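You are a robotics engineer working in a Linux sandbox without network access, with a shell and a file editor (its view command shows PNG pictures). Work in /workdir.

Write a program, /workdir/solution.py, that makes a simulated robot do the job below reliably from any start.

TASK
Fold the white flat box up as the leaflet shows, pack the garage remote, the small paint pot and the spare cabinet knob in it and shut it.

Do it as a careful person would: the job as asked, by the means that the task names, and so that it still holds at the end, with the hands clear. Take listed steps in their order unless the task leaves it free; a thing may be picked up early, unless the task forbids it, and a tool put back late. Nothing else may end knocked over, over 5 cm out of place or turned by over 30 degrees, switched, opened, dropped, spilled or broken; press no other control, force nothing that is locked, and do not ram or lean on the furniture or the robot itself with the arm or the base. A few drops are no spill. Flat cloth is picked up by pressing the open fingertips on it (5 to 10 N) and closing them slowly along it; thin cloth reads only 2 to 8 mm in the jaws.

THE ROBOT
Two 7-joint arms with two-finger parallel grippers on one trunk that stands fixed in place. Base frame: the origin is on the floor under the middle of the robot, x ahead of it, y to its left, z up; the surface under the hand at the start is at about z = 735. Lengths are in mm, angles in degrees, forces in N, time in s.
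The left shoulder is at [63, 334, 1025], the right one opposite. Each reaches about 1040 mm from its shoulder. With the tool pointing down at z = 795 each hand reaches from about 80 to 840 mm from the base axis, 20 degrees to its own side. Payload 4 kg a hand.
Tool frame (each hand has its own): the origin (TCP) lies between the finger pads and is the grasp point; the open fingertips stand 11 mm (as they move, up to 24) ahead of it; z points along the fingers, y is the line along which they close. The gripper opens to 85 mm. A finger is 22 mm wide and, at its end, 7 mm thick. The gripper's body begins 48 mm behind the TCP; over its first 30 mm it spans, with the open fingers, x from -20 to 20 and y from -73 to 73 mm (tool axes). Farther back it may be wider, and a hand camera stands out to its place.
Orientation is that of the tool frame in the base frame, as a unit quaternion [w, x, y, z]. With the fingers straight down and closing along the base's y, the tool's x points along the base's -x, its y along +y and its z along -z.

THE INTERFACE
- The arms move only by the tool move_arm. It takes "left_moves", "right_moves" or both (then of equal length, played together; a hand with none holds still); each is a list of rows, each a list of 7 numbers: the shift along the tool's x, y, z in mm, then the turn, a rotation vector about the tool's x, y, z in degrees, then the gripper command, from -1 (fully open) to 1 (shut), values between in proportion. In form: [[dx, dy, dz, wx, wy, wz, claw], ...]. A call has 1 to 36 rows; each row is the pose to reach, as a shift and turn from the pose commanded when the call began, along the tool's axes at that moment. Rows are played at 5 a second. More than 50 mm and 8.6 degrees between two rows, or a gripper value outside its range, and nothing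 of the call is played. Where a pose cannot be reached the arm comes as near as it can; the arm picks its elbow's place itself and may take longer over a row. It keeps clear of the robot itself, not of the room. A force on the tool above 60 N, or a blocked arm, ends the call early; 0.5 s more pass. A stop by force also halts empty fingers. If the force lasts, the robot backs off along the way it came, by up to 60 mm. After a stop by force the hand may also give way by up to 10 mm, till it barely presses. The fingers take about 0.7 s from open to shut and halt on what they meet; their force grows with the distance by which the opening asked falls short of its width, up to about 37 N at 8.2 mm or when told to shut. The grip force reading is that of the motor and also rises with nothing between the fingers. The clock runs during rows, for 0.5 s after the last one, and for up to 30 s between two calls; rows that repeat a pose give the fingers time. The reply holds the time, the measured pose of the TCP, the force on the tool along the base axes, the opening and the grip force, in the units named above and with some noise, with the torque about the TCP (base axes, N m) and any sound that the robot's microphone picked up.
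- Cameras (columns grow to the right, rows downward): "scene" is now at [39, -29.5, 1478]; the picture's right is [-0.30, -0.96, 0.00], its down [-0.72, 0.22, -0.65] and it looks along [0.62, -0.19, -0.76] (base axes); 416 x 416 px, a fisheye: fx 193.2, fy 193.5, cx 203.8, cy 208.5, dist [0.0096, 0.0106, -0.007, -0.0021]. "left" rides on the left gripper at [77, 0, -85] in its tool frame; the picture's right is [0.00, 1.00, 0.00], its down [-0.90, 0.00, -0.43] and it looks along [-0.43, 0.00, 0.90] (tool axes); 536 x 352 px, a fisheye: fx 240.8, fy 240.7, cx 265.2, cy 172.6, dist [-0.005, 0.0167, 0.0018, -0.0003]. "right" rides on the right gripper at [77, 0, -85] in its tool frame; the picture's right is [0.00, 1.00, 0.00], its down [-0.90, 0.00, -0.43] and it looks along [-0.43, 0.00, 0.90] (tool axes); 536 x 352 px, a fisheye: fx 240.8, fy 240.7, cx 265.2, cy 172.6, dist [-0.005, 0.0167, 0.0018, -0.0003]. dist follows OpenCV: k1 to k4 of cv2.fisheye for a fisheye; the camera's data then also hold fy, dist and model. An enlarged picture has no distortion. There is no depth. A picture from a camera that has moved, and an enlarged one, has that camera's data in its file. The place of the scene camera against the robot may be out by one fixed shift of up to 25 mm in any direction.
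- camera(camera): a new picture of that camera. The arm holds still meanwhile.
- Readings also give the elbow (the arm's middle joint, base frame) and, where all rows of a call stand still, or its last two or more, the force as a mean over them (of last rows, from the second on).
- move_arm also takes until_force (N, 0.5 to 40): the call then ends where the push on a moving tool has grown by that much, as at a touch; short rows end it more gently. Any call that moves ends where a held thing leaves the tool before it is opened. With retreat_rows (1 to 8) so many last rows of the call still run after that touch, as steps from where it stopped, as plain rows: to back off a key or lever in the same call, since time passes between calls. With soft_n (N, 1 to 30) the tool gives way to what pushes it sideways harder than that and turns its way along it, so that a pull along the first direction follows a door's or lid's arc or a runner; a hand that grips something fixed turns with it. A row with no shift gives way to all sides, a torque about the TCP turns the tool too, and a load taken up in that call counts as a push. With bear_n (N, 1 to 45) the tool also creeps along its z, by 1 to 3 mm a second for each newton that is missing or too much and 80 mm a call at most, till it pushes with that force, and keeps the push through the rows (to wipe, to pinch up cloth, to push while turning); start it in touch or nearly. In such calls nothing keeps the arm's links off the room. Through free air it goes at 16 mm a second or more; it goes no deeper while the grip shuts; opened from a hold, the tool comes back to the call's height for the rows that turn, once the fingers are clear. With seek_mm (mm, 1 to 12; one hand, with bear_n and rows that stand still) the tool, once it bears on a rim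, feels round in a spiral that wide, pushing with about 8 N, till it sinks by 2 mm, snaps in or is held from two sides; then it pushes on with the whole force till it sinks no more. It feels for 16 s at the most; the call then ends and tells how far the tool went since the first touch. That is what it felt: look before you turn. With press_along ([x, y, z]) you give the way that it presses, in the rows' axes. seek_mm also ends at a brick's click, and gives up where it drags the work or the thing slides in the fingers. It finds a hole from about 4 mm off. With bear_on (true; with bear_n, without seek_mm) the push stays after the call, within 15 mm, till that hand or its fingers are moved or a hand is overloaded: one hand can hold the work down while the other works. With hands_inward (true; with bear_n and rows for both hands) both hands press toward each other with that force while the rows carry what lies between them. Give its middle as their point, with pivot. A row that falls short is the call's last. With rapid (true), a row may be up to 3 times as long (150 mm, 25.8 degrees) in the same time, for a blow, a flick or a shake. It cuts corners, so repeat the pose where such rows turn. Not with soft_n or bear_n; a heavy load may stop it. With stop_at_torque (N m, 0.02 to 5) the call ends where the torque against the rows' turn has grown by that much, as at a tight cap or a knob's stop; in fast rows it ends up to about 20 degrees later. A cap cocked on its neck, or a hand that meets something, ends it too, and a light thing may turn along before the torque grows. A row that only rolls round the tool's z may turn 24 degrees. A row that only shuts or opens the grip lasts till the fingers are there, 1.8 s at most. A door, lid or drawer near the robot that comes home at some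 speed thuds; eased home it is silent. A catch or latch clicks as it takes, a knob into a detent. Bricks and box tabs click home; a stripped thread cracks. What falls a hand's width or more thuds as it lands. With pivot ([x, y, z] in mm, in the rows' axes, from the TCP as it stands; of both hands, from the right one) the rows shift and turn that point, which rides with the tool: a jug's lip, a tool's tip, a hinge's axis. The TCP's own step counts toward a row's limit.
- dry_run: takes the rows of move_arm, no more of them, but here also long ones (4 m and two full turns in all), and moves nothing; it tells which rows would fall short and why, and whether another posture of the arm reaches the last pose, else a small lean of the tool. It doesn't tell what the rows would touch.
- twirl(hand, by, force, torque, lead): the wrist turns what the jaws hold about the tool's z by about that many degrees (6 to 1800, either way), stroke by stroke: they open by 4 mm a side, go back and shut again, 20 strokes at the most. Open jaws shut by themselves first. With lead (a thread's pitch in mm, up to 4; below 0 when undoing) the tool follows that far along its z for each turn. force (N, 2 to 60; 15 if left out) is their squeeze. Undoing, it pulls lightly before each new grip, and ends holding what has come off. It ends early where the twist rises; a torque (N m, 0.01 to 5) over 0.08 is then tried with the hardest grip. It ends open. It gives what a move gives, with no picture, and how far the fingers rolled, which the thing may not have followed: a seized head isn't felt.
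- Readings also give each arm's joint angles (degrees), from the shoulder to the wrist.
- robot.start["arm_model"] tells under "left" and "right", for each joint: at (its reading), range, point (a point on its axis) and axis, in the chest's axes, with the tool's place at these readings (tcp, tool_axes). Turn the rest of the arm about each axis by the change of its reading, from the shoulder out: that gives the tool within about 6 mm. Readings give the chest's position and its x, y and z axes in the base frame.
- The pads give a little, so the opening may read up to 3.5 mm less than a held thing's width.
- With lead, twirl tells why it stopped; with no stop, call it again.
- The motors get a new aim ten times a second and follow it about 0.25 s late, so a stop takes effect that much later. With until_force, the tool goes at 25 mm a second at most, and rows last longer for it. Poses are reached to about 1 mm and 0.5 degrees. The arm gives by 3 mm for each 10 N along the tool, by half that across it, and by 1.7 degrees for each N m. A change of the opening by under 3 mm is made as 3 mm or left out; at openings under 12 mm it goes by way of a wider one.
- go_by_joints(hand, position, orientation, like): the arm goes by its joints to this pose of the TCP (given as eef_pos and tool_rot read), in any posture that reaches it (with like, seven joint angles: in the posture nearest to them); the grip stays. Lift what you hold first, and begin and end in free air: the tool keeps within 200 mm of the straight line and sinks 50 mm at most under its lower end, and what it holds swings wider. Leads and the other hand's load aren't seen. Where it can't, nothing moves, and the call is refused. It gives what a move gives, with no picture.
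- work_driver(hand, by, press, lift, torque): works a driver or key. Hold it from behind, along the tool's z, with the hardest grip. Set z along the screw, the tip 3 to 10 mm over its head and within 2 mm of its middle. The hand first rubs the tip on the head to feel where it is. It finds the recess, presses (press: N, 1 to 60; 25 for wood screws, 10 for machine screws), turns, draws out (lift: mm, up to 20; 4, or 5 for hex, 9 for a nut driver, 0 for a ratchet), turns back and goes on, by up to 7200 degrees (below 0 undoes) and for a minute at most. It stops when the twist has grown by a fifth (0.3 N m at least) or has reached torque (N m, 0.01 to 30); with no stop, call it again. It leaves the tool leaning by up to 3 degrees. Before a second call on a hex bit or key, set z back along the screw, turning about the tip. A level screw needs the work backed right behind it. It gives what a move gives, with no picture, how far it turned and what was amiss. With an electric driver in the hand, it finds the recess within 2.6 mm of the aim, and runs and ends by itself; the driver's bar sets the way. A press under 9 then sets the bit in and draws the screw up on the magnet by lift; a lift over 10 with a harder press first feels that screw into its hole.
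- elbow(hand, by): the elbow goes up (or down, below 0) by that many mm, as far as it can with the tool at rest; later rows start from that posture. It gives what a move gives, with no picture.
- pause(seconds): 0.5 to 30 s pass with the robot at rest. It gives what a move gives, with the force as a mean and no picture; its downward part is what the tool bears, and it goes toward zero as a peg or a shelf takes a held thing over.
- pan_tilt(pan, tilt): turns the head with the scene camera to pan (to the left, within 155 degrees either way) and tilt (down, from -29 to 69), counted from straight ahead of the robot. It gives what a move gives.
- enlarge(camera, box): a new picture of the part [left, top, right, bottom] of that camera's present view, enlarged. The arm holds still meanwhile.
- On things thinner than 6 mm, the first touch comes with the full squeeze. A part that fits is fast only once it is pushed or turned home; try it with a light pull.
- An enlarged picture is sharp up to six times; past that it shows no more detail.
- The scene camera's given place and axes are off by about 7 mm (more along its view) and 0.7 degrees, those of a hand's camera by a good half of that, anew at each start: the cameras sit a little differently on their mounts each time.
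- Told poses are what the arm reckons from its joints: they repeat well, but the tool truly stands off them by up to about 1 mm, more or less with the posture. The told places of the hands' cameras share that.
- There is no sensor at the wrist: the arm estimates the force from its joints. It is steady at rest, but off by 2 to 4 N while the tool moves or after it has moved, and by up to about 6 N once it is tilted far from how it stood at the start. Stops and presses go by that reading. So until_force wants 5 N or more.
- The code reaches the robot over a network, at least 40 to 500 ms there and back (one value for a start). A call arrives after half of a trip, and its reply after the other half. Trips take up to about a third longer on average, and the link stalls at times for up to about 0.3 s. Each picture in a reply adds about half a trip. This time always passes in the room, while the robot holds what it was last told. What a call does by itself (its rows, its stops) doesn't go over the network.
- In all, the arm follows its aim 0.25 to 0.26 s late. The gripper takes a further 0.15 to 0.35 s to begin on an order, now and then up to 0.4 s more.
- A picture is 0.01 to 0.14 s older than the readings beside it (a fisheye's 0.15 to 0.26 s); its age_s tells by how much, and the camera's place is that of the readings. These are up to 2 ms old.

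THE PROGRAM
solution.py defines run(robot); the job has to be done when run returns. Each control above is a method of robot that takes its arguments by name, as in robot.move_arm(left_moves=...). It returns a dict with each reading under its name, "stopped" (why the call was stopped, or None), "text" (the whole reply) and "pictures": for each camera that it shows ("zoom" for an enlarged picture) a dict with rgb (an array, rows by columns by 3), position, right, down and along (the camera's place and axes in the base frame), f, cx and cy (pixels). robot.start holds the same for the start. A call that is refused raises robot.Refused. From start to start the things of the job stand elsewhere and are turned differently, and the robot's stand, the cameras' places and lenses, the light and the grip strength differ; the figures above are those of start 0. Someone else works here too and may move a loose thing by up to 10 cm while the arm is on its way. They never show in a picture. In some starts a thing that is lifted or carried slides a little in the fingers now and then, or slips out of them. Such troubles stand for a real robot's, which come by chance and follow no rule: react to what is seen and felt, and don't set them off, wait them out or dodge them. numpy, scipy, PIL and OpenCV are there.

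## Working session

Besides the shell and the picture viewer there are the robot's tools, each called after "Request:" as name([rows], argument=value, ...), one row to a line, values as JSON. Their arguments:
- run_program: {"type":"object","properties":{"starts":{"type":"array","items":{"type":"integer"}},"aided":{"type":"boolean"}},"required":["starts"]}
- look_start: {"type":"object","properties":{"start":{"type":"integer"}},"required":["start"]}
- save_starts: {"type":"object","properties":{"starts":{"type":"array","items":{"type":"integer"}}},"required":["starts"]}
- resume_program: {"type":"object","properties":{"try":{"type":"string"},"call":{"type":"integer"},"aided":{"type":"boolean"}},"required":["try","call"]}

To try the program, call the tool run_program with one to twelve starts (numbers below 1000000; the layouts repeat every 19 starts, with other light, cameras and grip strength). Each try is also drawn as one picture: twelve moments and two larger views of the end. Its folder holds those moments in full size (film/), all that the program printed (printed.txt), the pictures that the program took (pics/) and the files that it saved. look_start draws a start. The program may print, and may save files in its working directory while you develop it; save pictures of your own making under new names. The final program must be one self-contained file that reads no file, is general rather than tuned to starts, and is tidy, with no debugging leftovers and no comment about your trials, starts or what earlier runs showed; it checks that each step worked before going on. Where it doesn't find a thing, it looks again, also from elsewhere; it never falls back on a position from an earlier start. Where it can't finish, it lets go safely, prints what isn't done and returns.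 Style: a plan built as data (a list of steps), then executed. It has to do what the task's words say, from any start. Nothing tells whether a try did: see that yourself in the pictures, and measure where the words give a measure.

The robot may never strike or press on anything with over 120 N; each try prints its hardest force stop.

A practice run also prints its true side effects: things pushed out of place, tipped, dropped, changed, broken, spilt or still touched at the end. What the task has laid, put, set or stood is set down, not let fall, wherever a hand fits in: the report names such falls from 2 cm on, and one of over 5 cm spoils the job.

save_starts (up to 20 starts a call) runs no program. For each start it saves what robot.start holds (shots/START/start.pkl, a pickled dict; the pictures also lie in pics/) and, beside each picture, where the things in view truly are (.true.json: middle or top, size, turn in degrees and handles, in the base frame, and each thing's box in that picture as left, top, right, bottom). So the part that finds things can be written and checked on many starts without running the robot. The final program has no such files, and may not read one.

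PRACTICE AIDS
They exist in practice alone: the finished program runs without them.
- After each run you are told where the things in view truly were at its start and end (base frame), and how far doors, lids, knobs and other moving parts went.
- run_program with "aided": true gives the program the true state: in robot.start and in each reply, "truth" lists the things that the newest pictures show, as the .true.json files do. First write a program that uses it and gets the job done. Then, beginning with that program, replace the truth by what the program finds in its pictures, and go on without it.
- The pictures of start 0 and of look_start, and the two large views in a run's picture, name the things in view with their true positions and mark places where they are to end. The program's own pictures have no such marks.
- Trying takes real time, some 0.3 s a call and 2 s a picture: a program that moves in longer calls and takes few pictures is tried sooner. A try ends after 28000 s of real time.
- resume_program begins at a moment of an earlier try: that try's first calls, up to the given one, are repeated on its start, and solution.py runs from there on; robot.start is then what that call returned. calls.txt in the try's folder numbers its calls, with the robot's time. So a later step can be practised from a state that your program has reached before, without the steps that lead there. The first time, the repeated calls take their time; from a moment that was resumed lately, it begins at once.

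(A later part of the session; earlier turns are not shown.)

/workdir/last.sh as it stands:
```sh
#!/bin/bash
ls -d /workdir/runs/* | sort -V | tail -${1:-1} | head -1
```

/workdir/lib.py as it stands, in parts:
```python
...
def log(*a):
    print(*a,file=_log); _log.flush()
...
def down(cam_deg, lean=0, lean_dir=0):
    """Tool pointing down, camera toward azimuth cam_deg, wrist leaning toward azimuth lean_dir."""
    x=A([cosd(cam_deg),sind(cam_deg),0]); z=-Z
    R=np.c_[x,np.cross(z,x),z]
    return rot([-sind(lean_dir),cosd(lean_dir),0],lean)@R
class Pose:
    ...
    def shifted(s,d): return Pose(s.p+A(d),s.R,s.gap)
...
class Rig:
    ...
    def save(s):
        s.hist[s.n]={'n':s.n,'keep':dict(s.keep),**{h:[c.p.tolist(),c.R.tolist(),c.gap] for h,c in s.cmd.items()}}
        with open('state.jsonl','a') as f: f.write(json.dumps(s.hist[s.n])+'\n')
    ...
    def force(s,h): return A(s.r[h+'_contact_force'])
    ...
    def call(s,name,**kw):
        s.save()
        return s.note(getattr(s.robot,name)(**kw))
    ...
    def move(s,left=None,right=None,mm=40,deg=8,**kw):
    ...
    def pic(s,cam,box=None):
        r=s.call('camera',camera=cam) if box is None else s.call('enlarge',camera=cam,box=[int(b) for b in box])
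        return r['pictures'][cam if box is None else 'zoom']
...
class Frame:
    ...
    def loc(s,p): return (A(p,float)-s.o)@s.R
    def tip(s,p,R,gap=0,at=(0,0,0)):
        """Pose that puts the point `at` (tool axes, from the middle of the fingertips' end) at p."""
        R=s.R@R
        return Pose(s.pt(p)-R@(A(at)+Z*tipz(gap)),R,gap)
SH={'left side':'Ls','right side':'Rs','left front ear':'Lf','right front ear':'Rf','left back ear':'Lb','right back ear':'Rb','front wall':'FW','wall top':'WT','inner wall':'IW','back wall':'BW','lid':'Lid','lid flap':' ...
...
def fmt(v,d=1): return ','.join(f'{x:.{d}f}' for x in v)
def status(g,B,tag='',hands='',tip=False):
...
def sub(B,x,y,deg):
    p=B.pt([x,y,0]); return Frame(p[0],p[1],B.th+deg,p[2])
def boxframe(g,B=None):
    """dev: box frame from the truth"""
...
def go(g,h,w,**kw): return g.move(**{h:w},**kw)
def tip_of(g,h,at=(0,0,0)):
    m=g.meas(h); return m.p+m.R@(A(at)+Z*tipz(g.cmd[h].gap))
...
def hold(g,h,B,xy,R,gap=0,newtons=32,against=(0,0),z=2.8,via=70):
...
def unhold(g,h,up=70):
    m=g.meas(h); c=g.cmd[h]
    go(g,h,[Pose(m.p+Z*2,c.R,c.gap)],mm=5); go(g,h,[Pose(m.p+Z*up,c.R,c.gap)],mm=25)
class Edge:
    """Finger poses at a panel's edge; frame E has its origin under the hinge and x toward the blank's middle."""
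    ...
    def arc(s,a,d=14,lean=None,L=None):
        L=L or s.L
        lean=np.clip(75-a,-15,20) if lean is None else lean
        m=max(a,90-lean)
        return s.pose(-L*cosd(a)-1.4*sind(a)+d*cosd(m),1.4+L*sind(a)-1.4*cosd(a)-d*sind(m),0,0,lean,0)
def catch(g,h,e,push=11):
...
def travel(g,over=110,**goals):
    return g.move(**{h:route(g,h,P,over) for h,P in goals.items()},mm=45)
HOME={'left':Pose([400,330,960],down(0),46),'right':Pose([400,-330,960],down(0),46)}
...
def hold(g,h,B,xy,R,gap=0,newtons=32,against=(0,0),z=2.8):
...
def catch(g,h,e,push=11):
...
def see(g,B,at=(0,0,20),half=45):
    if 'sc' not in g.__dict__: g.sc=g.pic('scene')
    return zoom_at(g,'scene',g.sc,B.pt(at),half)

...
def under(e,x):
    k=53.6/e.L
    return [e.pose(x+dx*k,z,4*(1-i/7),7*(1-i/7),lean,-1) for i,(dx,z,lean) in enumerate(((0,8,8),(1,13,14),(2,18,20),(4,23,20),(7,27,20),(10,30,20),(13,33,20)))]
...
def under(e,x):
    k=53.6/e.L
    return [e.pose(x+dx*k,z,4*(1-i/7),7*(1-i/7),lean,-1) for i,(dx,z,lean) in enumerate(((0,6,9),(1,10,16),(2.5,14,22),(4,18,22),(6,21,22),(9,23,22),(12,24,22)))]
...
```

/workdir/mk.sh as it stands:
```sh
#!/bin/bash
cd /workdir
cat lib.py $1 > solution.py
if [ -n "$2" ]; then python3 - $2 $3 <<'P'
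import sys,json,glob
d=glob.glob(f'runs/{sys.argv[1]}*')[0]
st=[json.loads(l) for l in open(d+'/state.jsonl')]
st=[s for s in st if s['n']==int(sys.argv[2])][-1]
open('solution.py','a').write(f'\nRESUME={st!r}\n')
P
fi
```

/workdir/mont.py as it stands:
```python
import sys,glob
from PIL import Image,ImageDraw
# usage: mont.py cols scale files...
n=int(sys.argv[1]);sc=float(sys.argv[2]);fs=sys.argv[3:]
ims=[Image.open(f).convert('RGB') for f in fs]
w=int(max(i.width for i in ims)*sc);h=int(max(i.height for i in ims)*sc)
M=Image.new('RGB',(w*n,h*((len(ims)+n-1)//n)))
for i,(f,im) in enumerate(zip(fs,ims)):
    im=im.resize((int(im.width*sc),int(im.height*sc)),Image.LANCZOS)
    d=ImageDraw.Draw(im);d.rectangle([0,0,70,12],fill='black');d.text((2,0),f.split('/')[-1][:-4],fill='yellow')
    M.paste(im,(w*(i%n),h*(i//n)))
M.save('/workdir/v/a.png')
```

View /workdir/start0/pics/000_scene.png

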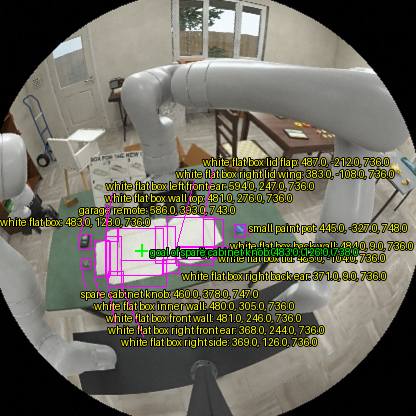

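```bash
cd /workdir && D=runs/024_start0; python3 mont.py 2 1.2 $D/pics/117_zoom.png $D/pics/150_zoom.png $D/pics/157_zoom.png $D/pics/170_zoom.png; ls v; ls $D/film; python3 -c "
import json
t=json.load(open('shots/0/pics/000_scene.true.json'))
for x in (t if isinstance(t,list) else t['things']): print(json.dumps(x)[:420])
"
```

```text
a.png
all_left.png
all_right.png
all_scene.png
00_0s.png
01_19s.png
02_34s.png
03_55s.png
04_97s.png
05_136s.png
06_157s.png
07_192s.png
08_238s.png
09_290s.png
10_343s.png
11_394s.png
{"name": "white flat box", "centre": [483.0, 128.0, 736.0], "size": [173.0, 183.0, 3.0], "yaw": -179.0, "tilt": 0, "foot_top_z": [735.0, 738.0], "box": [117, 228, 163, 275]}
{"name": "garage remote", "centre": [586.0, 393.0, 743.0], "size": [42.0, 70.0, 17.0], "yaw": -97.0, "tilt": 0, "foot_top_z": [735.0, 752.0], "box": [79, 234, 91, 249]}
{"name": "white flat box inside", "top": [483.0, 126.0, 738.0], "size": [146.0, 146.0], "yaw": -179.0}
{"name": "small paint pot", "centre": [445.0, -327.0, 748.0], "size": [48.0, 47.0, 26.0], "yaw": 23.0, "tilt": 0, "foot_top_z": [735.0, 761.0], "box": [234, 224, 245, 236]}
{"name": "spare cabinet knob", "centre": [460.0, 378.0, 747.0], "size": [30.0, 30.0, 25.0], "yaw": -33.0, "tilt": 0, "foot_top_z": [735.0, 760.0], "box": [81, 258, 90, 268]}
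{"name": "white flat box inner wall", "centre": [480.0, 305.0, 736.0], "handles": [[480.0, 323.0, 736.0]], "moves": "turns", "axis": [1.0, 0.01, 0.0], "pivot": [481.0, 279.0, 736.0], "now": -0.0, "shut_open": [90.0, 0.0], "box": [94, 240, 109, 277]}
{"name": "white flat box wall top", "centre": [481.0, 276.0, 736.0], "moves": "turns", "axis": [1.0, 0.01, 0.0], "pivot": [481.0, 272.0, 736.0], "now": -0.0, "shut_open": [90.0, 0.0], "box": [105, 241, 110, 274]}
{"name": "white flat box front wall", "centre": [481.0, 246.0, 736.0], "moves": "turns", "axis": [1.0, 0.01, 0.0], "pivot": [482.0, 219.0, 736.0], "now": -0.0, "shut_open": [90.0, 0.0], "box": [106, 236, 121, 275]}
{"name": "white flat box left front ear", "centre": [594.0, 247.0, 736.0], "handles": [[583.0, 269.0, 736.0]], "moves": "turns", "axis": [1.0, 0.01, 0.0], "pivot": [595.0, 217.0, 736.0], "now": -0.0, "shut_open": [90.0, 0.0], "box": [106, 228, 118, 241]}
{"name": "white flat box right front ear", "centre": [368.0, 244.0, 736.0], "handles": [[372.0, 267.0, 736.0]], "moves": "turns", "axis": [1.0, 0.01, 0.0], "pivot": [368.0, 214.0, 736.0], "now": -0.0, "shut_open": [90.0, 0.0], "box": [108, 271, 123, 286]}
{"name": "white flat box right back ear", "centre": [371.0, 9.0, 736.0], "handles": [[376.0, -14.0, 736.0]], "moves": "turns", "axis": [-1.0, -0.01, 0.0], "pivot": [370.0, 38.0, 736.0], "now": 0.0, "shut_open": [90.0, 0.0], "box": [162, 259, 178, 273]}
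{"name": "white flat box right lid wing", "centre": [383.0, -108.0, 736.0], "handles": [[367.0, -121.0, 736.0]], "moves": "turns", "axis": [-0.01, 1.0, 0.0], "pivot": [403.0, -105.0, 736.0], "now": 0.0, "shut_open": [90.0, 0.0], "box": [176, 247, 213, 265]}
{"name": "white flat box back wall", "centre": [484.0, 9.0, 736.0], "moves": "turns", "axis": [-1.0, -0.01, 0.0], "pivot": [484.0, 36.0, 736.0], "now": -0.0, "shut_open": [90.0, 0.0], "box": [155, 226, 175, 263]}
{"name": "white flat box lid", "centre": [485.0, -104.0, 736.0], "moves": "turns", "axis": [-1.0, -0.01, 0.0], "pivot": [484.0, -17.0, 736.0], "now": 0.0, "shut_open": [90.0, 0.0], "box": [167, 217, 214, 259]}
{"name": "white flat box right side", "centre": [369.0, 126.0, 736.0], "moves": "turns", "axis": [-0.01, 1.0, 0.0], "pivot": [396.0, 127.0, 736.0], "now": 0.0, "shut_open": [90.0, 0.0], "box": [121, 260, 166, 286]}
{"name": "white flat box lid flap", "centre": [487.0, -212.0, 736.0], "handles": [[487.0, -227.0, 736.0]], "moves": "turns", "axis": [-1.0, -0.01, 0.0], "pivot": [486.0, -190.0, 736.0], "now": 0.0, "shut_open": [90.0, 0.0], "box": [203, 219, 223, 246]}
```

View /workdir/v/a.png

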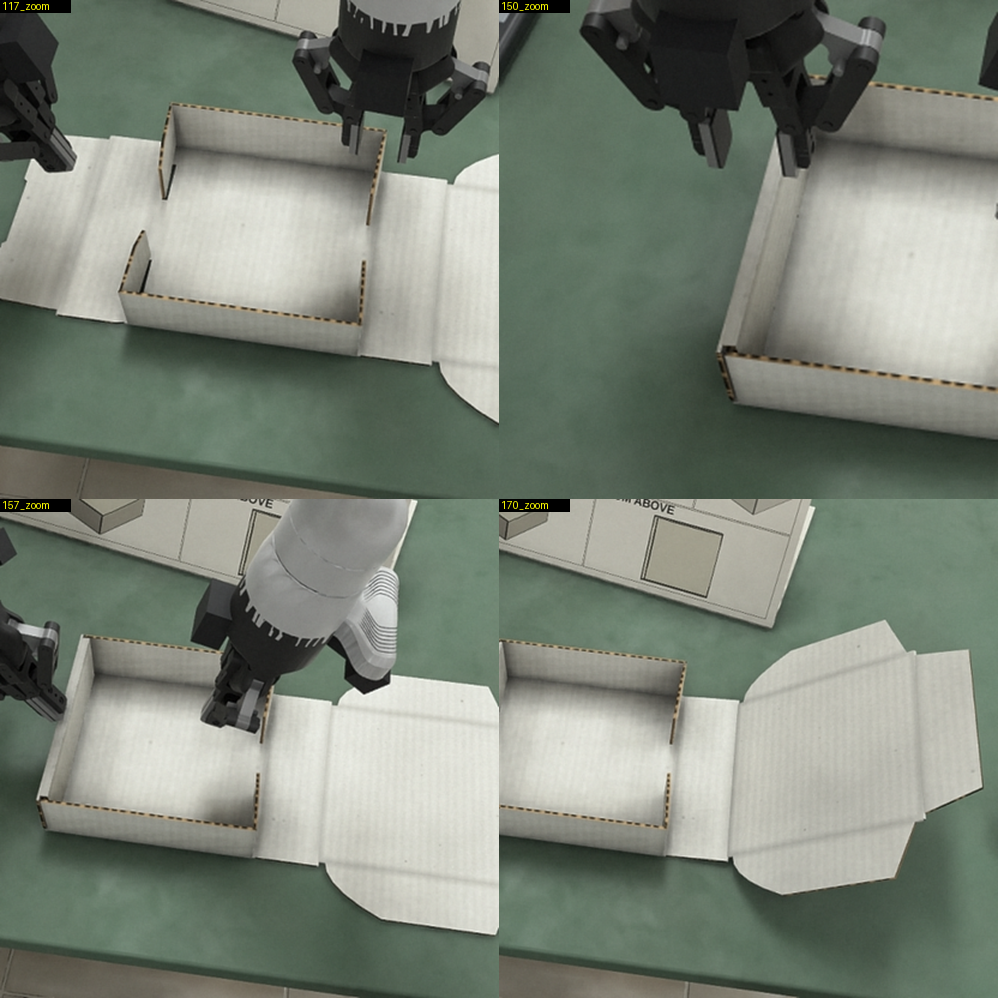

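```bash
cd /workdir && cat > e11.py <<'E'
def raw(g,tag,h='right'):
    B=g.B
    log(f"[{g.n}] {tag} tip({fmt(B.loc(tip_of(g,h)))}) F({fmt(g.force(h)@B.R)})",' '.join(f"{SH[k]}={g.T[k]['now']:.1f}{'' if k in g.fresh else '?'}" for k in ('back wall','lid','lid flap','left lid wing','right lid wing','left back ear','right back ear','left side','right side','wall top')),'box',g.T['box']['centre'],g.T['box']['tilt'])
def run(robot):
    g=Rig(robot); g.pic('scene'); B=g.B=boxframe(g)
    hold(g,'left',B,(0,88),down(0),0,30,z=55.8); status(g,B,'seated'); unhold(g,'left')
    hold(g,'left',B,(0,-30),down(90,15,90),0,25); B=g.B=boxframe(g)
    h='right'
    e=Edge(sub(B,0,-91.6,90),271.9,gap=30)
    x=catch(g,h,e,5); raw(g,'caught')
    g.move(right=under(e,x),mm=6); raw(g,'raised')
    for a in (10,13,16,20,24,28,32,36,42,50,60):
        g.move(right=[e.arc(a,20)],mm=12); raw(g,f'a{a}')
        if a in (28,50): see(g,B,(0,-120,30),35)
    g.save()
E
./mk.sh e11.py 024 122
```

```text
(no output)
```

Request:
resume_program(try="024_start0", call=122, aided=true)

```text
start 0: the program crashed; ended at 385 s after 20 calls; force stops 0; side effects: owners box is still touched; picture: runs/025_start0/film.png
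truly, at the start (base frame, mm): white flat box middle [483.0, 128.0, 736.0], turned -179.0 degrees; garage remote middle [586.0, 393.0, 743.0], turned -97.0 degrees; white flat box inside top [483.0, 126.0, 738.0], turned -179.0 degrees; small paint pot middle [445.0, -327.0, 748.0], turned 23.0 degrees; spare cabinet knob middle [460.0, 378.0, 747.0], turned -33.0 degrees; white flat box inner wall middle [480.0, 305.0, 736.0], turned to -0.0 degrees (shut 90.0, open 0.0); white flat box wall top middle [481.0, 276.0, 736.0], turned to -0.0 degrees (shut 90.0, open 0.0); white flat box front wall middle [481.0, 246.0, 736.0], turned to -0.0 degrees (shut 90.0, open 0.0); white flat box left front ear middle [594.0, 247.0, 736.0], turned to -0.0 degrees (shut 90.0, open 0.0); white flat box right front ear middle [368.0, 244.0, 736.0], turned to -0.0 degrees (shut 90.0, open 0.0); white flat box right back ear middle [371.0, 9.0, 736.0], turned to 0.0 degrees (shut 90.0, open 0.0); white flat box right lid wing middle [383.0, -108.0, 736.0], turned to 0.0 degrees (shut 90.0, open 0.0); white flat box back wall middle [484.0, 9.0, 736.0], turned to -0.0 degrees (shut 90.0, open 0.0); white flat box lid middle [485.0, -104.0, 736.0], turned to 0.0 degrees (shut 90.0, open 0.0); white flat box right side middle [369.0, 126.0, 736.0], turned to 0.0 degrees (shut 90.0, open 0.0); white flat box lid flap middle [487.0, -212.0, 736.0], turned to 0.0 degrees (shut 90.0, open 0.0)
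truly, at the end (base frame, mm): white flat box middle [458.0, 103.0, 736.0], turned 180.0 degrees; garage remote middle [586.0, 393.0, 743.0], turned -97.0 degrees; white flat box inside top [458.0, 101.0, 738.0], turned 180.0 degrees; small paint pot middle [445.0, -327.0, 748.0], turned 23.0 degrees; spare cabinet knob middle [460.0, 378.0, 747.0], turned -33.0 degrees; white flat box lid flap middle [457.0, -237.0, 737.0], turned to 0.1 degrees (shut 90.0, open 0.0); white flat box left back ear middle [516.0, 16.0, 763.0], turned to 93.8 degrees (shut 90.0, open 0.0); white flat box left side middle [545.0, 102.0, 763.0], turned to 89.2 degrees (shut 90.0, open 0.0); white flat box right back ear middle [401.0, 16.0, 763.0], turned to 93.2 degrees (shut 90.0, open 0.0); white flat box right side middle [372.0, 103.0, 763.0], turned to 89.2 degrees (shut 90.0, open 0.0); white flat box back wall middle [458.0, -16.0, 736.0], turned to 0.0 degrees (shut 90.0, open 0.0); white flat box inner wall middle [459.0, 187.0, 763.0], turned to 89.5 degrees (shut 90.0, open 0.0); white flat box wall top middle [459.0, 191.0, 790.0], turned to 89.7 degrees (shut 90.0, open 0.0); white flat box front wall middle [459.0, 195.0, 763.0], turned to 89.5 degrees (shut 90.0, open 0.0); white flat box left front ear middle [516.0, 191.0, 763.0], turned to 89.6 degrees (shut 90.0, open 0.0); white flat box right front ear middle [401.0, 191.0, 763.0], turned to 89.6 degrees (shut 90.0, open 0.0)
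truly, parts that move: white flat box inner wall turns from 90 (shut) to 0 (open) degrees: -0 at the start, -0 to 108.4 on the way, 89.5 at the end; white flat box wall top turns from 90 (shut) to 0 (open) degrees: -0 at the start, -0.2 to 98.2 on the way, 89.7 at the end; white flat box front wall turns from 90 (shut) to 0 (open) degrees: -0 at the start, -1 to 90.6 on the way, 89.5 at the end; white flat box left front ear turns from 90 (shut) to 0 (open) degrees: -0 at the start, -22.5 to 156.9 on the way, 89.6 at the end; white flat box right front ear turns from 90 (shut) to 0 (open) degrees: -0 at the start, -27.9 to 156.8 on the way, 89.6 at the end; white flat box right back ear turns from 90 (shut) to 0 (open) degrees: 0 at the start, -27.9 to 156.4 on the way, 93.2 at the end; white flat box right lid wing turns from 90 (shut) to 0 (open) degrees: 0 at the start, 0 to 0 on the way, 0 at the end; white flat box back wall turns from 90 (shut) to 0 (open) degrees: -0 at the start, -0.7 to 0.3 on the way, 0 at the end
Traceback (most recent call last):
  File "solution.py", line 414, in run
    x=catch(g,h,e,5); raw(g,'caught')
                      ~~~^^^^^^^^^^^^
  File "solution.py", line 407, in raw
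    log(f"[{g.n}] {tag} tip({fmt(B.loc(tip_of(g,h)))}) F({fmt(g.force(h)@B.R)})",' '.join(f"{SH[k]}={g.T[k]['now']:.1f}{'' if k in g.fresh else '?'}" for k in ('back wall','lid','lid flap','left lid wing','right lid wing','left back ear','right back ear','left side','right side','wall top')),'box',g.T['box']['centre'],g.T['box']['tilt'])
                                                                                 ~~~~~~~~^^^^^^^^^^^^^^^^^^^^^^^^^^^^^^^^^^^^^^^^^^^^^^^^^^^^^^^^^^^^^^^^^^^^^^^^^^^^^^^^^^^^^^^^^^^^^^^^^^^^^^^^^^^^^^^^^^^^^^^^^^^^^^^^^^^^^^^^^^^^^^^^^^^^^^^^^^^^^^^^^^^^^^^^^^^^^^^^^^^^^^^^^^^^^^^^^^^^^^^^^^^
  File "solution.py", line 407, in <genexpr>
    log(f"[{g.n}] {tag} tip({fmt(B.loc(tip_of(g,h)))}) F({fmt(g.force(h)@B.R)})",' '.join(f"{SH[k]}={g.T[k]['now']:.1f}{'' if k in g.fresh else '?'}" for k in ('back wall','lid','lid flap','left lid wing','right lid wing','left back ear','right back ear','left side','right side','wall top')),'box',g.T['box']['centre'],g.T['box']['tilt'])
                                                                                                     ~~~^^^
KeyError: 'left lid wing'
```

```bash
cd /workdir && D=$(./last.sh); cat $D/log.txt | cut -c1-220; ls $D/pics
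```

```text
   # 126 heard: click, click
   hold left F -0.1,0.8,27.5 e 5.3,-1.8,15.6
[129] seated Ls=89 Rs=89 Lf=90 Rf=90 Lb=94 Rb=93 FW=90 WT=90 IW=90 box(459,103,736) y180 t0
   hold left F -0.6,-0.9,24.3 e 6.0,-0.5,17.4
   table z-0.0 F -0.6,1.2,5.9
   press x2.0 z-2.5 F -4.9,0.6,6.8 edge -1.3,21.1,-0.1
   caught F -1.2,0.1,-0.3 e 0.4,0.0,0.0
152_zoom.json
152_zoom.png
153_scene.json
153_scene.png
```

```bash
cd /workdir && cat > e11.py <<'E'
def raw(g,tag,h='right',ks=('back wall','lid','lid flap','left lid wing','right lid wing','left back ear','right back ear')):
    B=g.B
    log(f"[{g.n}] {tag} tip({fmt(B.loc(tip_of(g,h)))}) F({fmt(g.force(h)@B.R)})",' '.join(f"{SH[k]}={g.T[k]['now']:.1f}{'' if k in g.fresh else '?'}" for k in ks if k in g.T),'box',fmt(g.T['box']['centre'],0),g.T['box']['tilt'])
def run(robot):
    g=Rig(robot); g.pic('scene'); B=g.B=boxframe(g)
    hold(g,'left',B,(0,88),down(0),0,30,z=55.8); status(g,B,'seated'); unhold(g,'left')
    hold(g,'left',B,(0,-30),down(90,15,90),0,25); B=g.B=boxframe(g)
    h='right'
    e=Edge(sub(B,0,-91.6,90),271.9,gap=30)
    x=catch(g,h,e,8); raw(g,'caught')
    g.move(right=under(e,x),mm=6); raw(g,'raised')
    for a in (10,13,16,20,24,28,32,36,42,50,60):
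        g.move(right=[e.arc(a,20)],mm=12); raw(g,f'a{a}')
        if a in (28,50): see(g,B,(0,-120,30),35)
    g.save()
E
./mk.sh e11.py 024 122
```

```text
(no output)
```

Request:
resume_program(try="024_start0", call=122, aided=true)

```text
start 0: the program ran to its end; ended at 404 s after 36 calls; force stops 0; side effects: owners box is still touched; owners box flap is still touched; picture: runs/026_start0/film.png
truly, at the start (base frame, mm): white flat box middle [483.0, 128.0, 736.0], turned -179.0 degrees; garage remote middle [586.0, 393.0, 743.0], turned -97.0 degrees; white flat box inside top [483.0, 126.0, 738.0], turned -179.0 degrees; small paint pot middle [445.0, -327.0, 748.0], turned 23.0 degrees; spare cabinet knob middle [460.0, 378.0, 747.0], turned -33.0 degrees; white flat box inner wall middle [480.0, 305.0, 736.0], turned to -0.0 degrees (shut 90.0, open 0.0); white flat box wall top middle [481.0, 276.0, 736.0], turned to -0.0 degrees (shut 90.0, open 0.0); white flat box front wall middle [481.0, 246.0, 736.0], turned to -0.0 degrees (shut 90.0, open 0.0); white flat box left front ear middle [594.0, 247.0, 736.0], turned to -0.0 degrees (shut 90.0, open 0.0); white flat box right front ear middle [368.0, 244.0, 736.0], turned to -0.0 degrees (shut 90.0, open 0.0); white flat box right back ear middle [371.0, 9.0, 736.0], turned to 0.0 degrees (shut 90.0, open 0.0); white flat box right lid wing middle [383.0, -108.0, 736.0], turned to 0.0 degrees (shut 90.0, open 0.0); white flat box back wall middle [484.0, 9.0, 736.0], turned to -0.0 degrees (shut 90.0, open 0.0); white flat box lid middle [485.0, -104.0, 736.0], turned to 0.0 degrees (shut 90.0, open 0.0); white flat box right side middle [369.0, 126.0, 736.0],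 turned to 0.0 degrees (shut 90.0, open 0.0); white flat box lid flap middle [487.0, -212.0, 736.0], turned to 0.0 degrees (shut 90.0, open 0.0)
truly, at the end (base frame, mm): white flat box middle [458.0, 103.0, 736.0], turned 180.0 degrees; garage remote middle [586.0, 393.0, 743.0], turned -97.0 degrees; white flat box inside top [458.0, 101.0, 738.0], turned 180.0 degrees; small paint pot middle [445.0, -327.0, 748.0], turned 23.0 degrees; spare cabinet knob middle [460.0, 378.0, 747.0], turned -33.0 degrees; white flat box lid flap middle [458.0, -114.0, 948.0], turned to 2.6 degrees (shut 90.0, open 0.0); white flat box left back ear middle [516.0, 17.0, 763.0], turned to 93.8 degrees (shut 90.0, open 0.0); white flat box left side middle [545.0, 103.0, 763.0], turned to 89.3 degrees (shut 90.0, open 0.0); white flat box right back ear middle [400.0, 17.0, 763.0], turned to 93.2 degrees (shut 90.0, open 0.0); white flat box back wall middle [458.0, -7.0, 755.0], turned to 45.2 degrees (shut 90.0, open 0.0); white flat box right side middle [371.0, 103.0, 763.0], turned to 89.3 degrees (shut 90.0, open 0.0); white flat box inner wall middle [458.0, 188.0, 763.0], turned to 89.3 degrees (shut 90.0, open 0.0); white flat box wall top middle [458.0, 192.0, 790.0], turned to 89.9 degrees (shut 90.0, open 0.0); white flat box front wall middle [458.0, 195.0, 763.0], turned to 89.5 degrees (shut 90.0, open 0.0); white flat box lid middle [458.0, -65.0, 851.0], turned to 17.7 degrees (shut 90.0, open 0.0); white flat box left lid wing middle [561.0, -67.0, 854.0], turned to 0.0 degrees (shut 90.0, open 0.0)
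truly, parts that move: white flat box inner wall turns from 90 (shut) to 0 (open) degrees: -0 at the start, -0 to 99.8 on the way, 89.3 at the end; white flat box wall top turns from 90 (shut) to 0 (open) degrees: -0 at the start, -0 to 89.9 on the way, 89.9 at the end; white flat box front wall turns from 90 (shut) to 0 (open) degrees: -0 at the start, -0 to 90.5 on the way, 89.5 at the end; white flat box left front ear turns from 90 (shut) to 0 (open) degrees: -0 at the start, -0 to 90.6 on the way, 89.6 at the end; white flat box right front ear turns from 90 (shut) to 0 (open) degrees: -0 at the start, -0 to 90.2 on the way, 89.6 at the end; white flat box right back ear turns from 90 (shut) to 0 (open) degrees: 0 at the start, 0 to 93.2 on the way, 93.2 at the end; white flat box right lid wing turns from 90 (shut) to 0 (open) degrees: 0 at the start, 0 to 0 on the way, 0 at the end; white flat box back wall turns from 90 (shut) to 0 (open) degrees: -0 at the start, -0 to 45.2 on the way, 45.2 at the end
```

```bash
cd /workdir && D=$(./last.sh); cat $D/log.txt | cut -c1-220; ls $D/pics; python3 mont.py 2 1.2 $(ls $D/pics/*zoom.png | tail -2)
```

```text
   # 126 heard: click, click
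   hold left F 0.8,0.1,28.4 e 5.7,-2.5,15.8
[129] seated Ls=89 Rs=89 Lf=90 Rf=90 Lb=94 Rb=93 FW=90 WT=90 IW=89 box(459,103,737) y180 t0
   hold left F -0.0,0.4,23.1 e 6.2,-0.5,16.9
   table z-0.0 F -0.6,2.8,6.4
   press x3.2 z-2.5 F -4.7,0.7,6.9 edge -0.3,20.8,-0.2
   press x6.8 z-2.5 F -7.8,0.3,7.1 edge 1.1,20.8,-0.1
   caught F -6.5,-0.2,1.0 e -5.0,0.7,0.1
[143] caught tip(0.2,-374.1,5.0) F(-0.2,-4.7,0.9) BW=0.3 Lid=-0.0? Fl=-0.0 Lb=93.8 Rb=93.2 box 458,103,736 0
[144] raised tip(0.7,-368.8,20.1) F(-0.1,-6.6,1.3) BW=2.5 Lid=-0.0? Fl=-0.0 Lb=93.8 Rb=93.2 box 458,103,736 0
[145] a10 tip(0.7,-368.5,25.3) F(-0.3,-8.7,1.3) BW=2.5 Lid=-0.0? Fl=-0.0 Lb=93.8 Rb=93.2 box 458,103,736 0
[146] a13 tip(0.9,-366.0,38.9) F(0.7,-9.4,2.6) BW=2.9 Lid=-0.0? Fl=0.0 Lb=93.8 Rb=93.2 box 458,103,736 0
[147] a16 tip(0.1,-360.1,53.2) F(1.5,-5.3,0.8) BW=5.5 Lid=-0.0? Fl=1.5 Lb=93.8 Rb=93.2 box 458,103,736 0
[148] a20 tip(-0.7,-352.6,70.5) F(0.1,-3.6,-0.3) BW=9.7 Lid=-0.0? Fl=1.7 Lb=93.8 Rb=93.2 box 458,103,736 0
[149] a24 tip(-0.5,-344.6,88.0) F(0.7,-0.2,-0.7) BW=12.1 Lid=-0.0? Fl=2.2 Lb=93.8 Rb=93.2 box 458,103,736 0
[150] a28 tip(0.7,-336.4,105.0) F(0.1,0.1,0.7) BW=15.3 Lid=-0.0? Fl=2.4 Lb=93.8 Rb=93.2 box 458,103,736 0
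[153] a32 tip(0.5,-326.4,122.2) F(0.8,-0.9,-0.8) BW=19.0 Lid=-0.0? Fl=2.6 Lb=93.8 Rb=93.2 box 458,103,736 0
[154] a36 tip(0.4,-316.2,137.5) F(-1.4,-1.6,0.1) BW=21.9 Lid=-0.0? Fl=2.6 Lb=93.8 Rb=93.2 box 458,103,736 0
[155] a42 tip(0.1,-298.3,160.2) F(0.3,-0.9,0.0) BW=27.3 Lid=-0.0? Fl=2.6 Lb=93.8 Rb=93.2 box 458,103,736 0
[156] a50 tip(0.2,-271.0,186.6) F(1.4,-1.2,-0.3) BW=35.2 Lid=-0.0? Fl=2.6 Lb=93.8 Rb=93.2 box 458,103,736 0
[158] a60 tip(0.7,-234.2,214.5) F(0.6,-1.0,0.7) BW=45.2 Lid=-0.0? Fl=2.6 Lb=93.8 Rb=93.2 box 458,103,736 0
153_zoom.json
153_zoom.png
154_scene.json
154_scene.png
184_scene.json
184_scene.png
185_zoom.json
185_zoom.png
190_zoom.json
190_zoom.png
```

```bash
cd /workdir
sed -n '1,3p' e11.py >> lib.py
cat > e12.py <<'E'
def fold(g,h,mk,L,top,wait,y0=0,y1=0,push=11,**kw):
    e=Edge(mk(boxframe(g)),L,y=y0,**kw)
    x=catch(g,h,e,push); status(g,g.B,'caught')
    go(g,h,under(e,x),mm=6); status(g,g.B,'raised',h[0])
    e.E=mk(boxframe(g)); w=[]
    for a in range(55,top+1,5):
        e.y=np.interp(a,[70,105],[y0,y1]); w.append(e.arc(a,np.interp(a,[90,130],[16,12])))
    go(g,h,w[:4],mm=8); status(g,g.B,'70',h[0])
    go(g,h,w[4:],mm=8); status(g,g.B,'over','lr')
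    if wait: g.call('pause',seconds=wait)
    go(g,h,[e.arc(a) for a in range(top-10,45,-10)],mm=12)
    go(g,h,g.cmd[h].shifted([0,0,70])); see(g,g.B,(0,-230,20)); status(g,g.B,'up')
def run(robot):
    g=Rig(robot); g.pic('scene'); B=g.B=boxframe(g)
    hold(g,'left',B,(0,-180),down(90,35,90),40,32)
    for sx in (-1,1):
        fold(g,'right',lambda B:sub(B,sx*82,-243,90+sx*90),46.5,160,15,0,sx*22,flip=True,first=-sx,gap=40)
    fold(g,'right',lambda B:sub(B,0,-317.4,90),46,115,0,-26,0,gap=40)
    unhold(g,'left'); see(g,g.B,(0,-100,20),60); status(g,B,'end')
    g.save()
E
./mk.sh e12.py 026 129
```

```text
(no output)
```

Request:
resume_program(try="026_start0", call=129, aided=true)

```text
start 0: the program ran to its end; ended at 511 s after 58 calls; force stops 0; side effects: none; picture: runs/027_start0/film.png
truly, at the start (base frame, mm): white flat box middle [483.0, 128.0, 736.0], turned -179.0 degrees; garage remote middle [586.0, 393.0, 743.0], turned -97.0 degrees; white flat box inside top [483.0, 126.0, 738.0], turned -179.0 degrees; small paint pot middle [445.0, -327.0, 748.0], turned 23.0 degrees; spare cabinet knob middle [460.0, 378.0, 747.0], turned -33.0 degrees; white flat box inner wall middle [480.0, 305.0, 736.0], turned to -0.0 degrees (shut 90.0, open 0.0); white flat box wall top middle [481.0, 276.0, 736.0], turned to -0.0 degrees (shut 90.0, open 0.0); white flat box front wall middle [481.0, 246.0, 736.0], turned to -0.0 degrees (shut 90.0, open 0.0); white flat box left front ear middle [594.0, 247.0, 736.0], turned to -0.0 degrees (shut 90.0, open 0.0); white flat box right front ear middle [368.0, 244.0, 736.0], turned to -0.0 degrees (shut 90.0, open 0.0); white flat box right back ear middle [371.0, 9.0, 736.0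], turned to 0.0 degrees (shut 90.0, open 0.0); white flat box right lid wing middle [383.0, -108.0, 736.0], turned to 0.0 degrees (shut 90.0, open 0.0); white flat box back wall middle [484.0, 9.0, 736.0], turned to -0.0 degrees (shut 90.0, open 0.0); white flat box lid middle [485.0, -104.0, 736.0], turned to 0.0 degrees (shut 90.0, open 0.0); white flat box right side middle [369.0, 126.0, 736.0], turned to 0.0 degrees (shut 90.0, open 0.0); white flat box lid flap middle [487.0, -212.0, 736.0], turned to 0.0 degrees (shut 90.0, open 0.0)
truly, at the end (base frame, mm): white flat box middle [399.0, 121.0, 737.0], turned -179.0 degrees; garage remote middle [586.0, 393.0, 743.0], turned -97.0 degrees; white flat box inside top [399.0, 119.0, 738.0], turned -179.0 degrees; small paint pot middle [445.0, -327.0, 748.0], turned 23.0 degrees; spare cabinet knob middle [460.0, 378.0, 747.0], turned -33.0 degrees; white flat box lid flap middle [402.0, -219.0, 737.0], turned to -0.0 degrees (shut 90.0, open 0.0); white flat box lid middle [401.0, -110.0, 737.0], turned to 0.0 degrees (shut 90.0, open 0.0); white flat box back wall middle [400.0, 3.0, 737.0], turned to -0.0 degrees (shut 90.0, open 0.0); white flat box left back ear middle [457.0, 35.0, 763.0], turned to 93.6 degrees (shut 90.0, open 0.0); white flat box right back ear middle [342.0, 34.0, 763.0], turned to 93.0 degrees (shut 90.0, open 0.0); white flat box left lid wing middle [504.0, -113.0, 737.0], turned to -0.0 degrees (shut 90.0, open 0.0); white flat box right lid wing middle [299.0, -115.0, 737.0], turned to -0.0 degrees (shut 90.0, open 0.0); white flat box left side middle [486.0, 122.0, 763.0], turned to 89.3 degrees (shut 90.0, open 0.0); white flat box right side middle [312.0, 120.0, 763.0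], turned to 89.3 degrees (shut 90.0, open 0.0); white flat box wall top middle [398.0, 209.0, 790.0], turned to 90.0 degrees (shut 90.0, open 0.0); white flat box inner wall middle [398.0, 205.0, 763.0], turned to 89.2 degrees (shut 90.0, open 0.0)
truly, parts that move: white flat box inner wall turns from 90 (shut) to 0 (open) degrees: -0 at the start, -0 to 99.8 on the way, 89.2 at the end; white flat box wall top turns from 90 (shut) to 0 (open) degrees: -0 at the start, -0 to 90 on the way, 90 at the end; white flat box front wall turns from 90 (shut) to 0 (open) degrees: -0 at the start, -0 to 90.5 on the way, 89.5 at the end; white flat box left front ear turns from 90 (shut) to 0 (open) degrees: -0 at the start, -0 to 90.6 on the way, 89.6 at the end; white flat box right front ear turns from 90 (shut) to 0 (open) degrees: -0 at the start, -0 to 90.2 on the way, 89.6 at the end; white flat box right back ear turns from 90 (shut) to 0 (open) degrees: 0 at the start, 0 to 93.2 on the way, 93 at the end; white flat box right lid wing turns from 90 (shut) to 0 (open) degrees: 0 at the start, 0 to 0 on the way, -0 at the end; white flat box back wall turns from 90 (shut) to 0 (open) degrees: -0 at the start, -0.1 to -0 on the way, -0 at the end
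```

```bash
cd /workdir && D=$(./last.sh); cat $D/log.txt | cut -c1-200; python3 mont.py 2 1.0 $(ls $D/pics/*zoom.png | tail -4)
```

```text
   # 131 left hand out of reach, approached as far as the arm can: row 17 (row 17: the arm would meet the other arm; short by 13.0 mm and 5.0 degrees) | stopped in row 17 (right hand): the arm was blo
   # 133 left hand out of reach, approached as far as the arm can: row 2 (row 2: the arm would meet the other arm; short by 4.0 mm and 0.0 degrees)
   # 134 left hand out of reach, approached as far as the arm can: row 1 (row 1: the arm would meet the other arm; short by 4.0 mm and 0.0 degrees)
   # 135 left hand out of reach, approached as far as the arm can: row 1 (row 1: the arm would meet the other arm; short by 4.0 mm and 0.0 degrees)
   # 136 left hand out of reach, approached as far as the arm can: row 1 (row 1: the arm would meet the other arm; short by 4.0 mm and 0.0 degrees)
   hold left F 0.1,0.2,0.4 e 0.0,0.0,0.0
   # 137 right hand out of reach, approached as far as the arm can: row 1 (row 1: the arm would meet the other arm; short by 20.0 mm and 0.0 degrees) | stopped in row 2 (right hand): the arm was block
   # 138 stopped in row 14 (right hand): the arm was blocked (hand on the other arm); the commanded pose is now the measured one
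   table z3.6 F 8.6,7.2,29.5
   press x4.4 z1.1 F -6.0,10.3,21.3 edge 7.6,32.5,3.8
   press x9.4 z0.8 F -9.4,7.9,23.9 edge 9.6,31.6,3.5
   press x11.2 z0.8 F -9.7,7.6,22.8 edge 11.2,30.7,3.2
   # 144 stopped in row 6 (right hand): the held thing left the tool; the commanded pose is now the measured one
   caught F -3.0,1.9,0.5 e -0.2,-0.5,-1.0
[145] caught Ls=89 Rs=89 Lb=94 Rb=93 WT=90 IW=89 box(408,96,737) y-176 t0
   # 146 right hand out of reach, approached as far as the arm can: row 3 (row 3: joint 4 at its end (1 is at the shoulder); short by 2.0 mm and 8.0 degrees)
[146] raised R:e(0.0,0.0,0.0) F(1.4,1.4,1.2) box(408,97,737) y-176 t0
   # 147 right hand out of reach, approached as far as the arm can: row 1 (row 1: joint 4 at its end (1 is at the shoulder); short by 7.0 mm and 3.0 degrees)
[147] 70 R:e(0.0,0.0,0.0) F(1.3,0.8,0.8)
[148] over L:e(-0.4,-0.1,0.1) F(0.6,0.1,0.0) R:e(-0.3,0.1,-0.3) F(-0.2,0.7,1.2)
   # 150 right hand out of reach, approached as far as the arm can: row 13 (row 13: joint 4 at its end (1 is at the shoulder); short by 4.0 mm and 3.0 degrees)
[153] up FW=90
   table z-0.1 F 1.8,1.1,5.8
   press x4.4 z-2.6 F -3.6,1.4,5.0 edge 0.7,-26.2,-0.2
   press x9.4 z-2.6 F -3.1,-0.2,5.1 edge 6.0,-26.3,-0.4
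   press x14.4 z-2.6 F -3.1,0.3,5.2 edge 10.8,-26.4,-0.3
   press x19.4 z-2.6 F -3.7,-0.5,4.9 edge 16.0,-26.7,-0.2
   caught F 0.5,-0.5,-1.1 e -0.2,-0.1,-0.4
[162] caught Lf=90 box(400,99,737) y-179 t0
[163] raised R:e(0.4,0.2,-0.1) F(-0.4,0.5,0.5)
[164] 70 R:e(-0.5,-0.3,0.0) F(-0.4,-0.2,-0.2)
[165] over L:e(-0.4,-0.1,0.1) F(-0.0,1.1,-0.1) R:e(-0.1,-0.2,-0.4) F(-1.0,-0.3,0.7)
[169] up
   table z0.1 F -0.6,0.8,7.9
   press x4.4 z-2.4 F -4.1,0.7,5.4 edge 1.7,-0.6,-0.0
   press x9.4 z-2.4 F -2.9,0.9,5.8 edge 7.0,-0.6,-0.1
   press x14.4 z-2.4 F -3.3,1.9,5.6 edge 11.5,-0.6,-0.2
   press x19.4 z-2.4 F -2.7,1.0,5.4 edge 16.9,-0.6,-0.2
   caught F -0.4,1.5,-1.4 e -0.4,0.0,-0.2
[178] caught box(399,121,737) y-179 t0
[179] raised R:e(-0.2,-0.4,-0.2) F(-0.8,-0.8,1.2)
[180] 70 R:e(0.6,-0.7,0.1) F(0.2,1.2,0.4)
[181] over L:e(-0.1,0.1,0.0) F(-0.2,1.2,0.3) R:e(0.1,0.2,0.1) F(-1.7,-0.1,0.4)
[184] up
[187] end
```

```bash
cd /workdir && sed -n '1,12p' e12.py >> lib.py && cat >> lib.py <<'E'
def park(g,*hs): travel(g,200,**{h:HOME[h] for h in hs})
E
cat > e12.py <<'E'
def run(robot):
    g=Rig(robot); g.pic('scene'); B=g.B=boxframe(g); park(g,'left','right')
    hold(g,'right',B,(0,-295),down(270,30,270),40,32,(-3,0))
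    fold(g,'left',lambda B:sub(B,-82,-243,0),46.5,160,15,0,35,flip=True,first=-1,gap=40)
    unhold(g,'right'); park(g,'left','right'); B=boxframe(g)
    hold(g,'left',B,(0,-180),down(90,35,90),40,32)
    fold(g,'right',lambda B:sub(B,82,-243,180),46.5,160,15,0,22,flip=True,first=-1,gap=40)
    fold(g,'right',lambda B:sub(B,0,-317.4,90),46,115,0,-26,0,gap=40)
    unhold(g,'left'); see(g,g.B,(0,-100,20),60); status(g,B,'end')
    g.save()
E
./mk.sh e12.py 026 129
```

```text
(no output)
```

Request:
resume_program(try="026_start0", call=129, aided=true)

```text
start 0: the program ran to its end; ended at 517 s after 63 calls; force stops 0; side effects: none; picture: runs/028_start0/film.png
truly, at the start (base frame, mm): white flat box middle [483.0, 128.0, 736.0], turned -179.0 degrees; garage remote middle [586.0, 393.0, 743.0], turned -97.0 degrees; white flat box inside top [483.0, 126.0, 738.0], turned -179.0 degrees; small paint pot middle [445.0, -327.0, 748.0], turned 23.0 degrees; spare cabinet knob middle [460.0, 378.0, 747.0], turned -33.0 degrees; white flat box inner wall middle [480.0, 305.0, 736.0], turned to -0.0 degrees (shut 90.0, open 0.0); white flat box wall top middle [481.0, 276.0, 736.0], turned to -0.0 degrees (shut 90.0, open 0.0); white flat box front wall middle [481.0, 246.0, 736.0], turned to -0.0 degrees (shut 90.0, open 0.0); white flat box left front ear middle [594.0, 247.0, 736.0], turned to -0.0 degrees (shut 90.0, open 0.0); white flat box right front ear middle [368.0, 244.0, 736.0], turned to -0.0 degrees (shut 90.0, open 0.0); white flat box right back ear middle [371.0, 9.0, 736.0], turned to 0.0 degrees (shut 90.0, open 0.0); white flat box right lid wing middle [383.0, -108.0, 736.0], turned to 0.0 degrees (shut 90.0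, open 0.0); white flat box back wall middle [484.0, 9.0, 736.0], turned to -0.0 degrees (shut 90.0, open 0.0); white flat box lid middle [485.0, -104.0, 736.0], turned to 0.0 degrees (shut 90.0, open 0.0); white flat box right side middle [369.0, 126.0, 736.0], turned to 0.0 degrees (shut 90.0, open 0.0); white flat box lid flap middle [487.0, -212.0, 736.0], turned to 0.0 degrees (shut 90.0, open 0.0)
truly, at the end (base frame, mm): white flat box middle [461.0, 104.0, 737.0], turned 179.0 degrees; garage remote middle [586.0, 393.0, 743.0], turned -97.0 degrees; white flat box inside top [461.0, 103.0, 738.0], turned 179.0 degrees; small paint pot middle [445.0, -327.0, 748.0], turned 23.0 degrees; spare cabinet knob middle [460.0, 378.0, 747.0], turned -33.0 degrees; white flat box lid flap middle [455.0, -225.0, 755.0], turned to 56.2 degrees (shut 90.0, open 0.0); white flat box back wall middle [459.0, -14.0, 737.0], turned to -0.0 degrees (shut 90.0, open 0.0); white flat box lid middle [457.0, -127.0, 736.0], turned to 0.0 degrees (shut 90.0, open 0.0); white flat box right back ear middle [402.0, 19.0, 763.0], turned to 93.2 degrees (shut 90.0, open 0.0); white flat box left back ear middle [517.0, 17.0, 763.0], turned to 93.8 degrees (shut 90.0, open 0.0); white flat box right lid wing middle [376.0, -129.0, 757.0], turned to 92.9 degrees (shut 90.0, open 0.0); white flat box left lid wing middle [538.0, -132.0, 757.0], turned to 92.9 degrees (shut 90.0, open 0.0); white flat box right side middle [374.0, 106.0, 763.0], turned to 89.2 degrees (shut 90.0, open 0.0); white flat box left side middle [548.0, 103.0, 763.0], turned to 89.2 degrees (shut 90.0, open 0.0); white flat box wall top middle [463.0, 193.0, 790.0], turned to 90.0 degrees (shut 90.0, open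 0.0); white flat box inner wall middle [463.0, 189.0, 763.0], turned to 89.2 degrees (shut 90.0, open 0.0)
truly, parts that move: white flat box inner wall turns from 90 (shut) to 0 (open) degrees: -0 at the start, -0 to 89.3 on the way, 89.2 at the end; white flat box wall top turns from 90 (shut) to 0 (open) degrees: -0 at the start, -0 to 90 on the way, 90 at the end; white flat box front wall turns from 90 (shut) to 0 (open) degrees: -0 at the start, -0 to 90.5 on the way, 89.5 at the end; white flat box left front ear turns from 90 (shut) to 0 (open) degrees: -0 at the start, -0 to 90.5 on the way, 89.6 at the end; white flat box right front ear turns from 90 (shut) to 0 (open) degrees: -0 at the start, -0 to 90.1 on the way, 89.6 at the end; white flat box right back ear turns from 90 (shut) to 0 (open) degrees: 0 at the start, 0 to 93.2 on the way, 93.2 at the end; white flat box right lid wing turns from 90 (shut) to 0 (open) degrees: 0 at the start, 0 to 155.1 on the way, 92.9 at the end; white flat box back wall turns from 90 (shut) to 0 (open) degrees: -0 at the start, -0.1 to -0 on the way, -0 at the end
```

```bash
cd /workdir && D=$(./last.sh); cat $D/log.txt | cut -c1-200; python3 mont.py 2 1.0 $(ls $D/pics/*zoom.png | tail -4)
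```

```text
   hold right F -3.2,-1.2,32.1 e 1.8,1.5,13.4
   table z-0.0 F -0.8,0.5,3.3
   press x4.4 z-2.5 F -4.1,-1.2,3.9 edge 2.9,-27.0,0.0
   press x9.4 z-2.6 F -9.0,-0.7,4.5 edge 3.1,-27.3,-0.0
   press x11.6 z-2.6 F -11.3,-0.6,5.2 edge 3.2,-27.4,-0.0
   caught F -7.5,-1.0,-2.1 e -6.0,-0.5,-1.3
[143] caught Ls=89 Rs=89 Rf=90 Lb=94 Rb=93 IW=89 Rw=9 box(457,104,737) y180 t0
[144] raised L:e(-4.4,-1.3,2.8) F(-8.6,1.4,-1.2) Fl=1 Rw=46 box(461,104,737) y179 t0
[145] 70 L:e(-2.6,-1.4,1.7) F(-5.1,-1.6,-0.4) Rw=64
[146] over L:e(-1.0,-0.3,2.8) F(-3.3,-0.5,2.9) R:e(2.7,1.6,13.5) F(-2.3,1.0,30.1) Rw=154
[151] up WT=90 Rw=93
   # 152 stopped in row 4 (right hand): the held thing left the tool; the commanded pose is now the measured one
   hold left F -0.9,0.3,29.6 e 3.5,-4.6,19.7
   table z-0.3 F 1.3,2.6,4.0
   press x4.4 z-2.8 F -5.2,1.6,0.9 edge 0.9,-26.4,-0.2
   press x9.4 z-3.0 F -11.6,0.8,-1.0 edge 1.7,-25.9,-0.2
   caught F -8.1,2.8,-2.0 e -4.9,0.8,0.9
[168] caught FW=90 Lw=11 box(462,104,737) y179 t0
[169] raised R:e(4.1,-1.1,2.3) F(7.7,-1.5,1.9) Lw=47 box(462,103,737) y179 t0
[170] 70 R:e(2.9,0.2,2.2) F(3.9,0.3,1.7) Lw=64
[171] over L:e(2.0,-5.4,19.8) F(-3.1,1.2,29.8) R:e(0.8,1.1,2.4) F(0.2,2.0,5.5) Lw=154
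[175] up Lw=93
   table z-0.2 F 0.1,0.8,6.5
   press x4.4 z-2.7 F -4.5,0.4,6.3 edge 1.3,-1.0,-0.3
   press x9.4 z-2.7 F -11.7,1.6,6.7 edge 1.5,-1.2,-0.5
   caught F -9.7,0.4,-3.1 e -5.8,-1.1,-0.7
[182] caught Fl=11 box(462,104,737) y179 t0
[183] raised R:e(1.3,-3.3,0.7) F(-0.3,-5.7,1.8) Fl=48 box(461,104,737) y179 t0
[184] 70 R:e(0.4,-1.9,0.7) F(-1.1,-2.6,1.6) Fl=67
[185] over L:e(2.7,-4.7,19.8) F(-2.7,1.8,30.2) R:e(0.7,-1.4,0.3) F(-0.6,-1.7,1.1) Fl=112
[188] up Fl=56
   # 189 stopped in row 5 (left hand): the held thing left the tool; the commanded pose is now the measured one
[192] end
```

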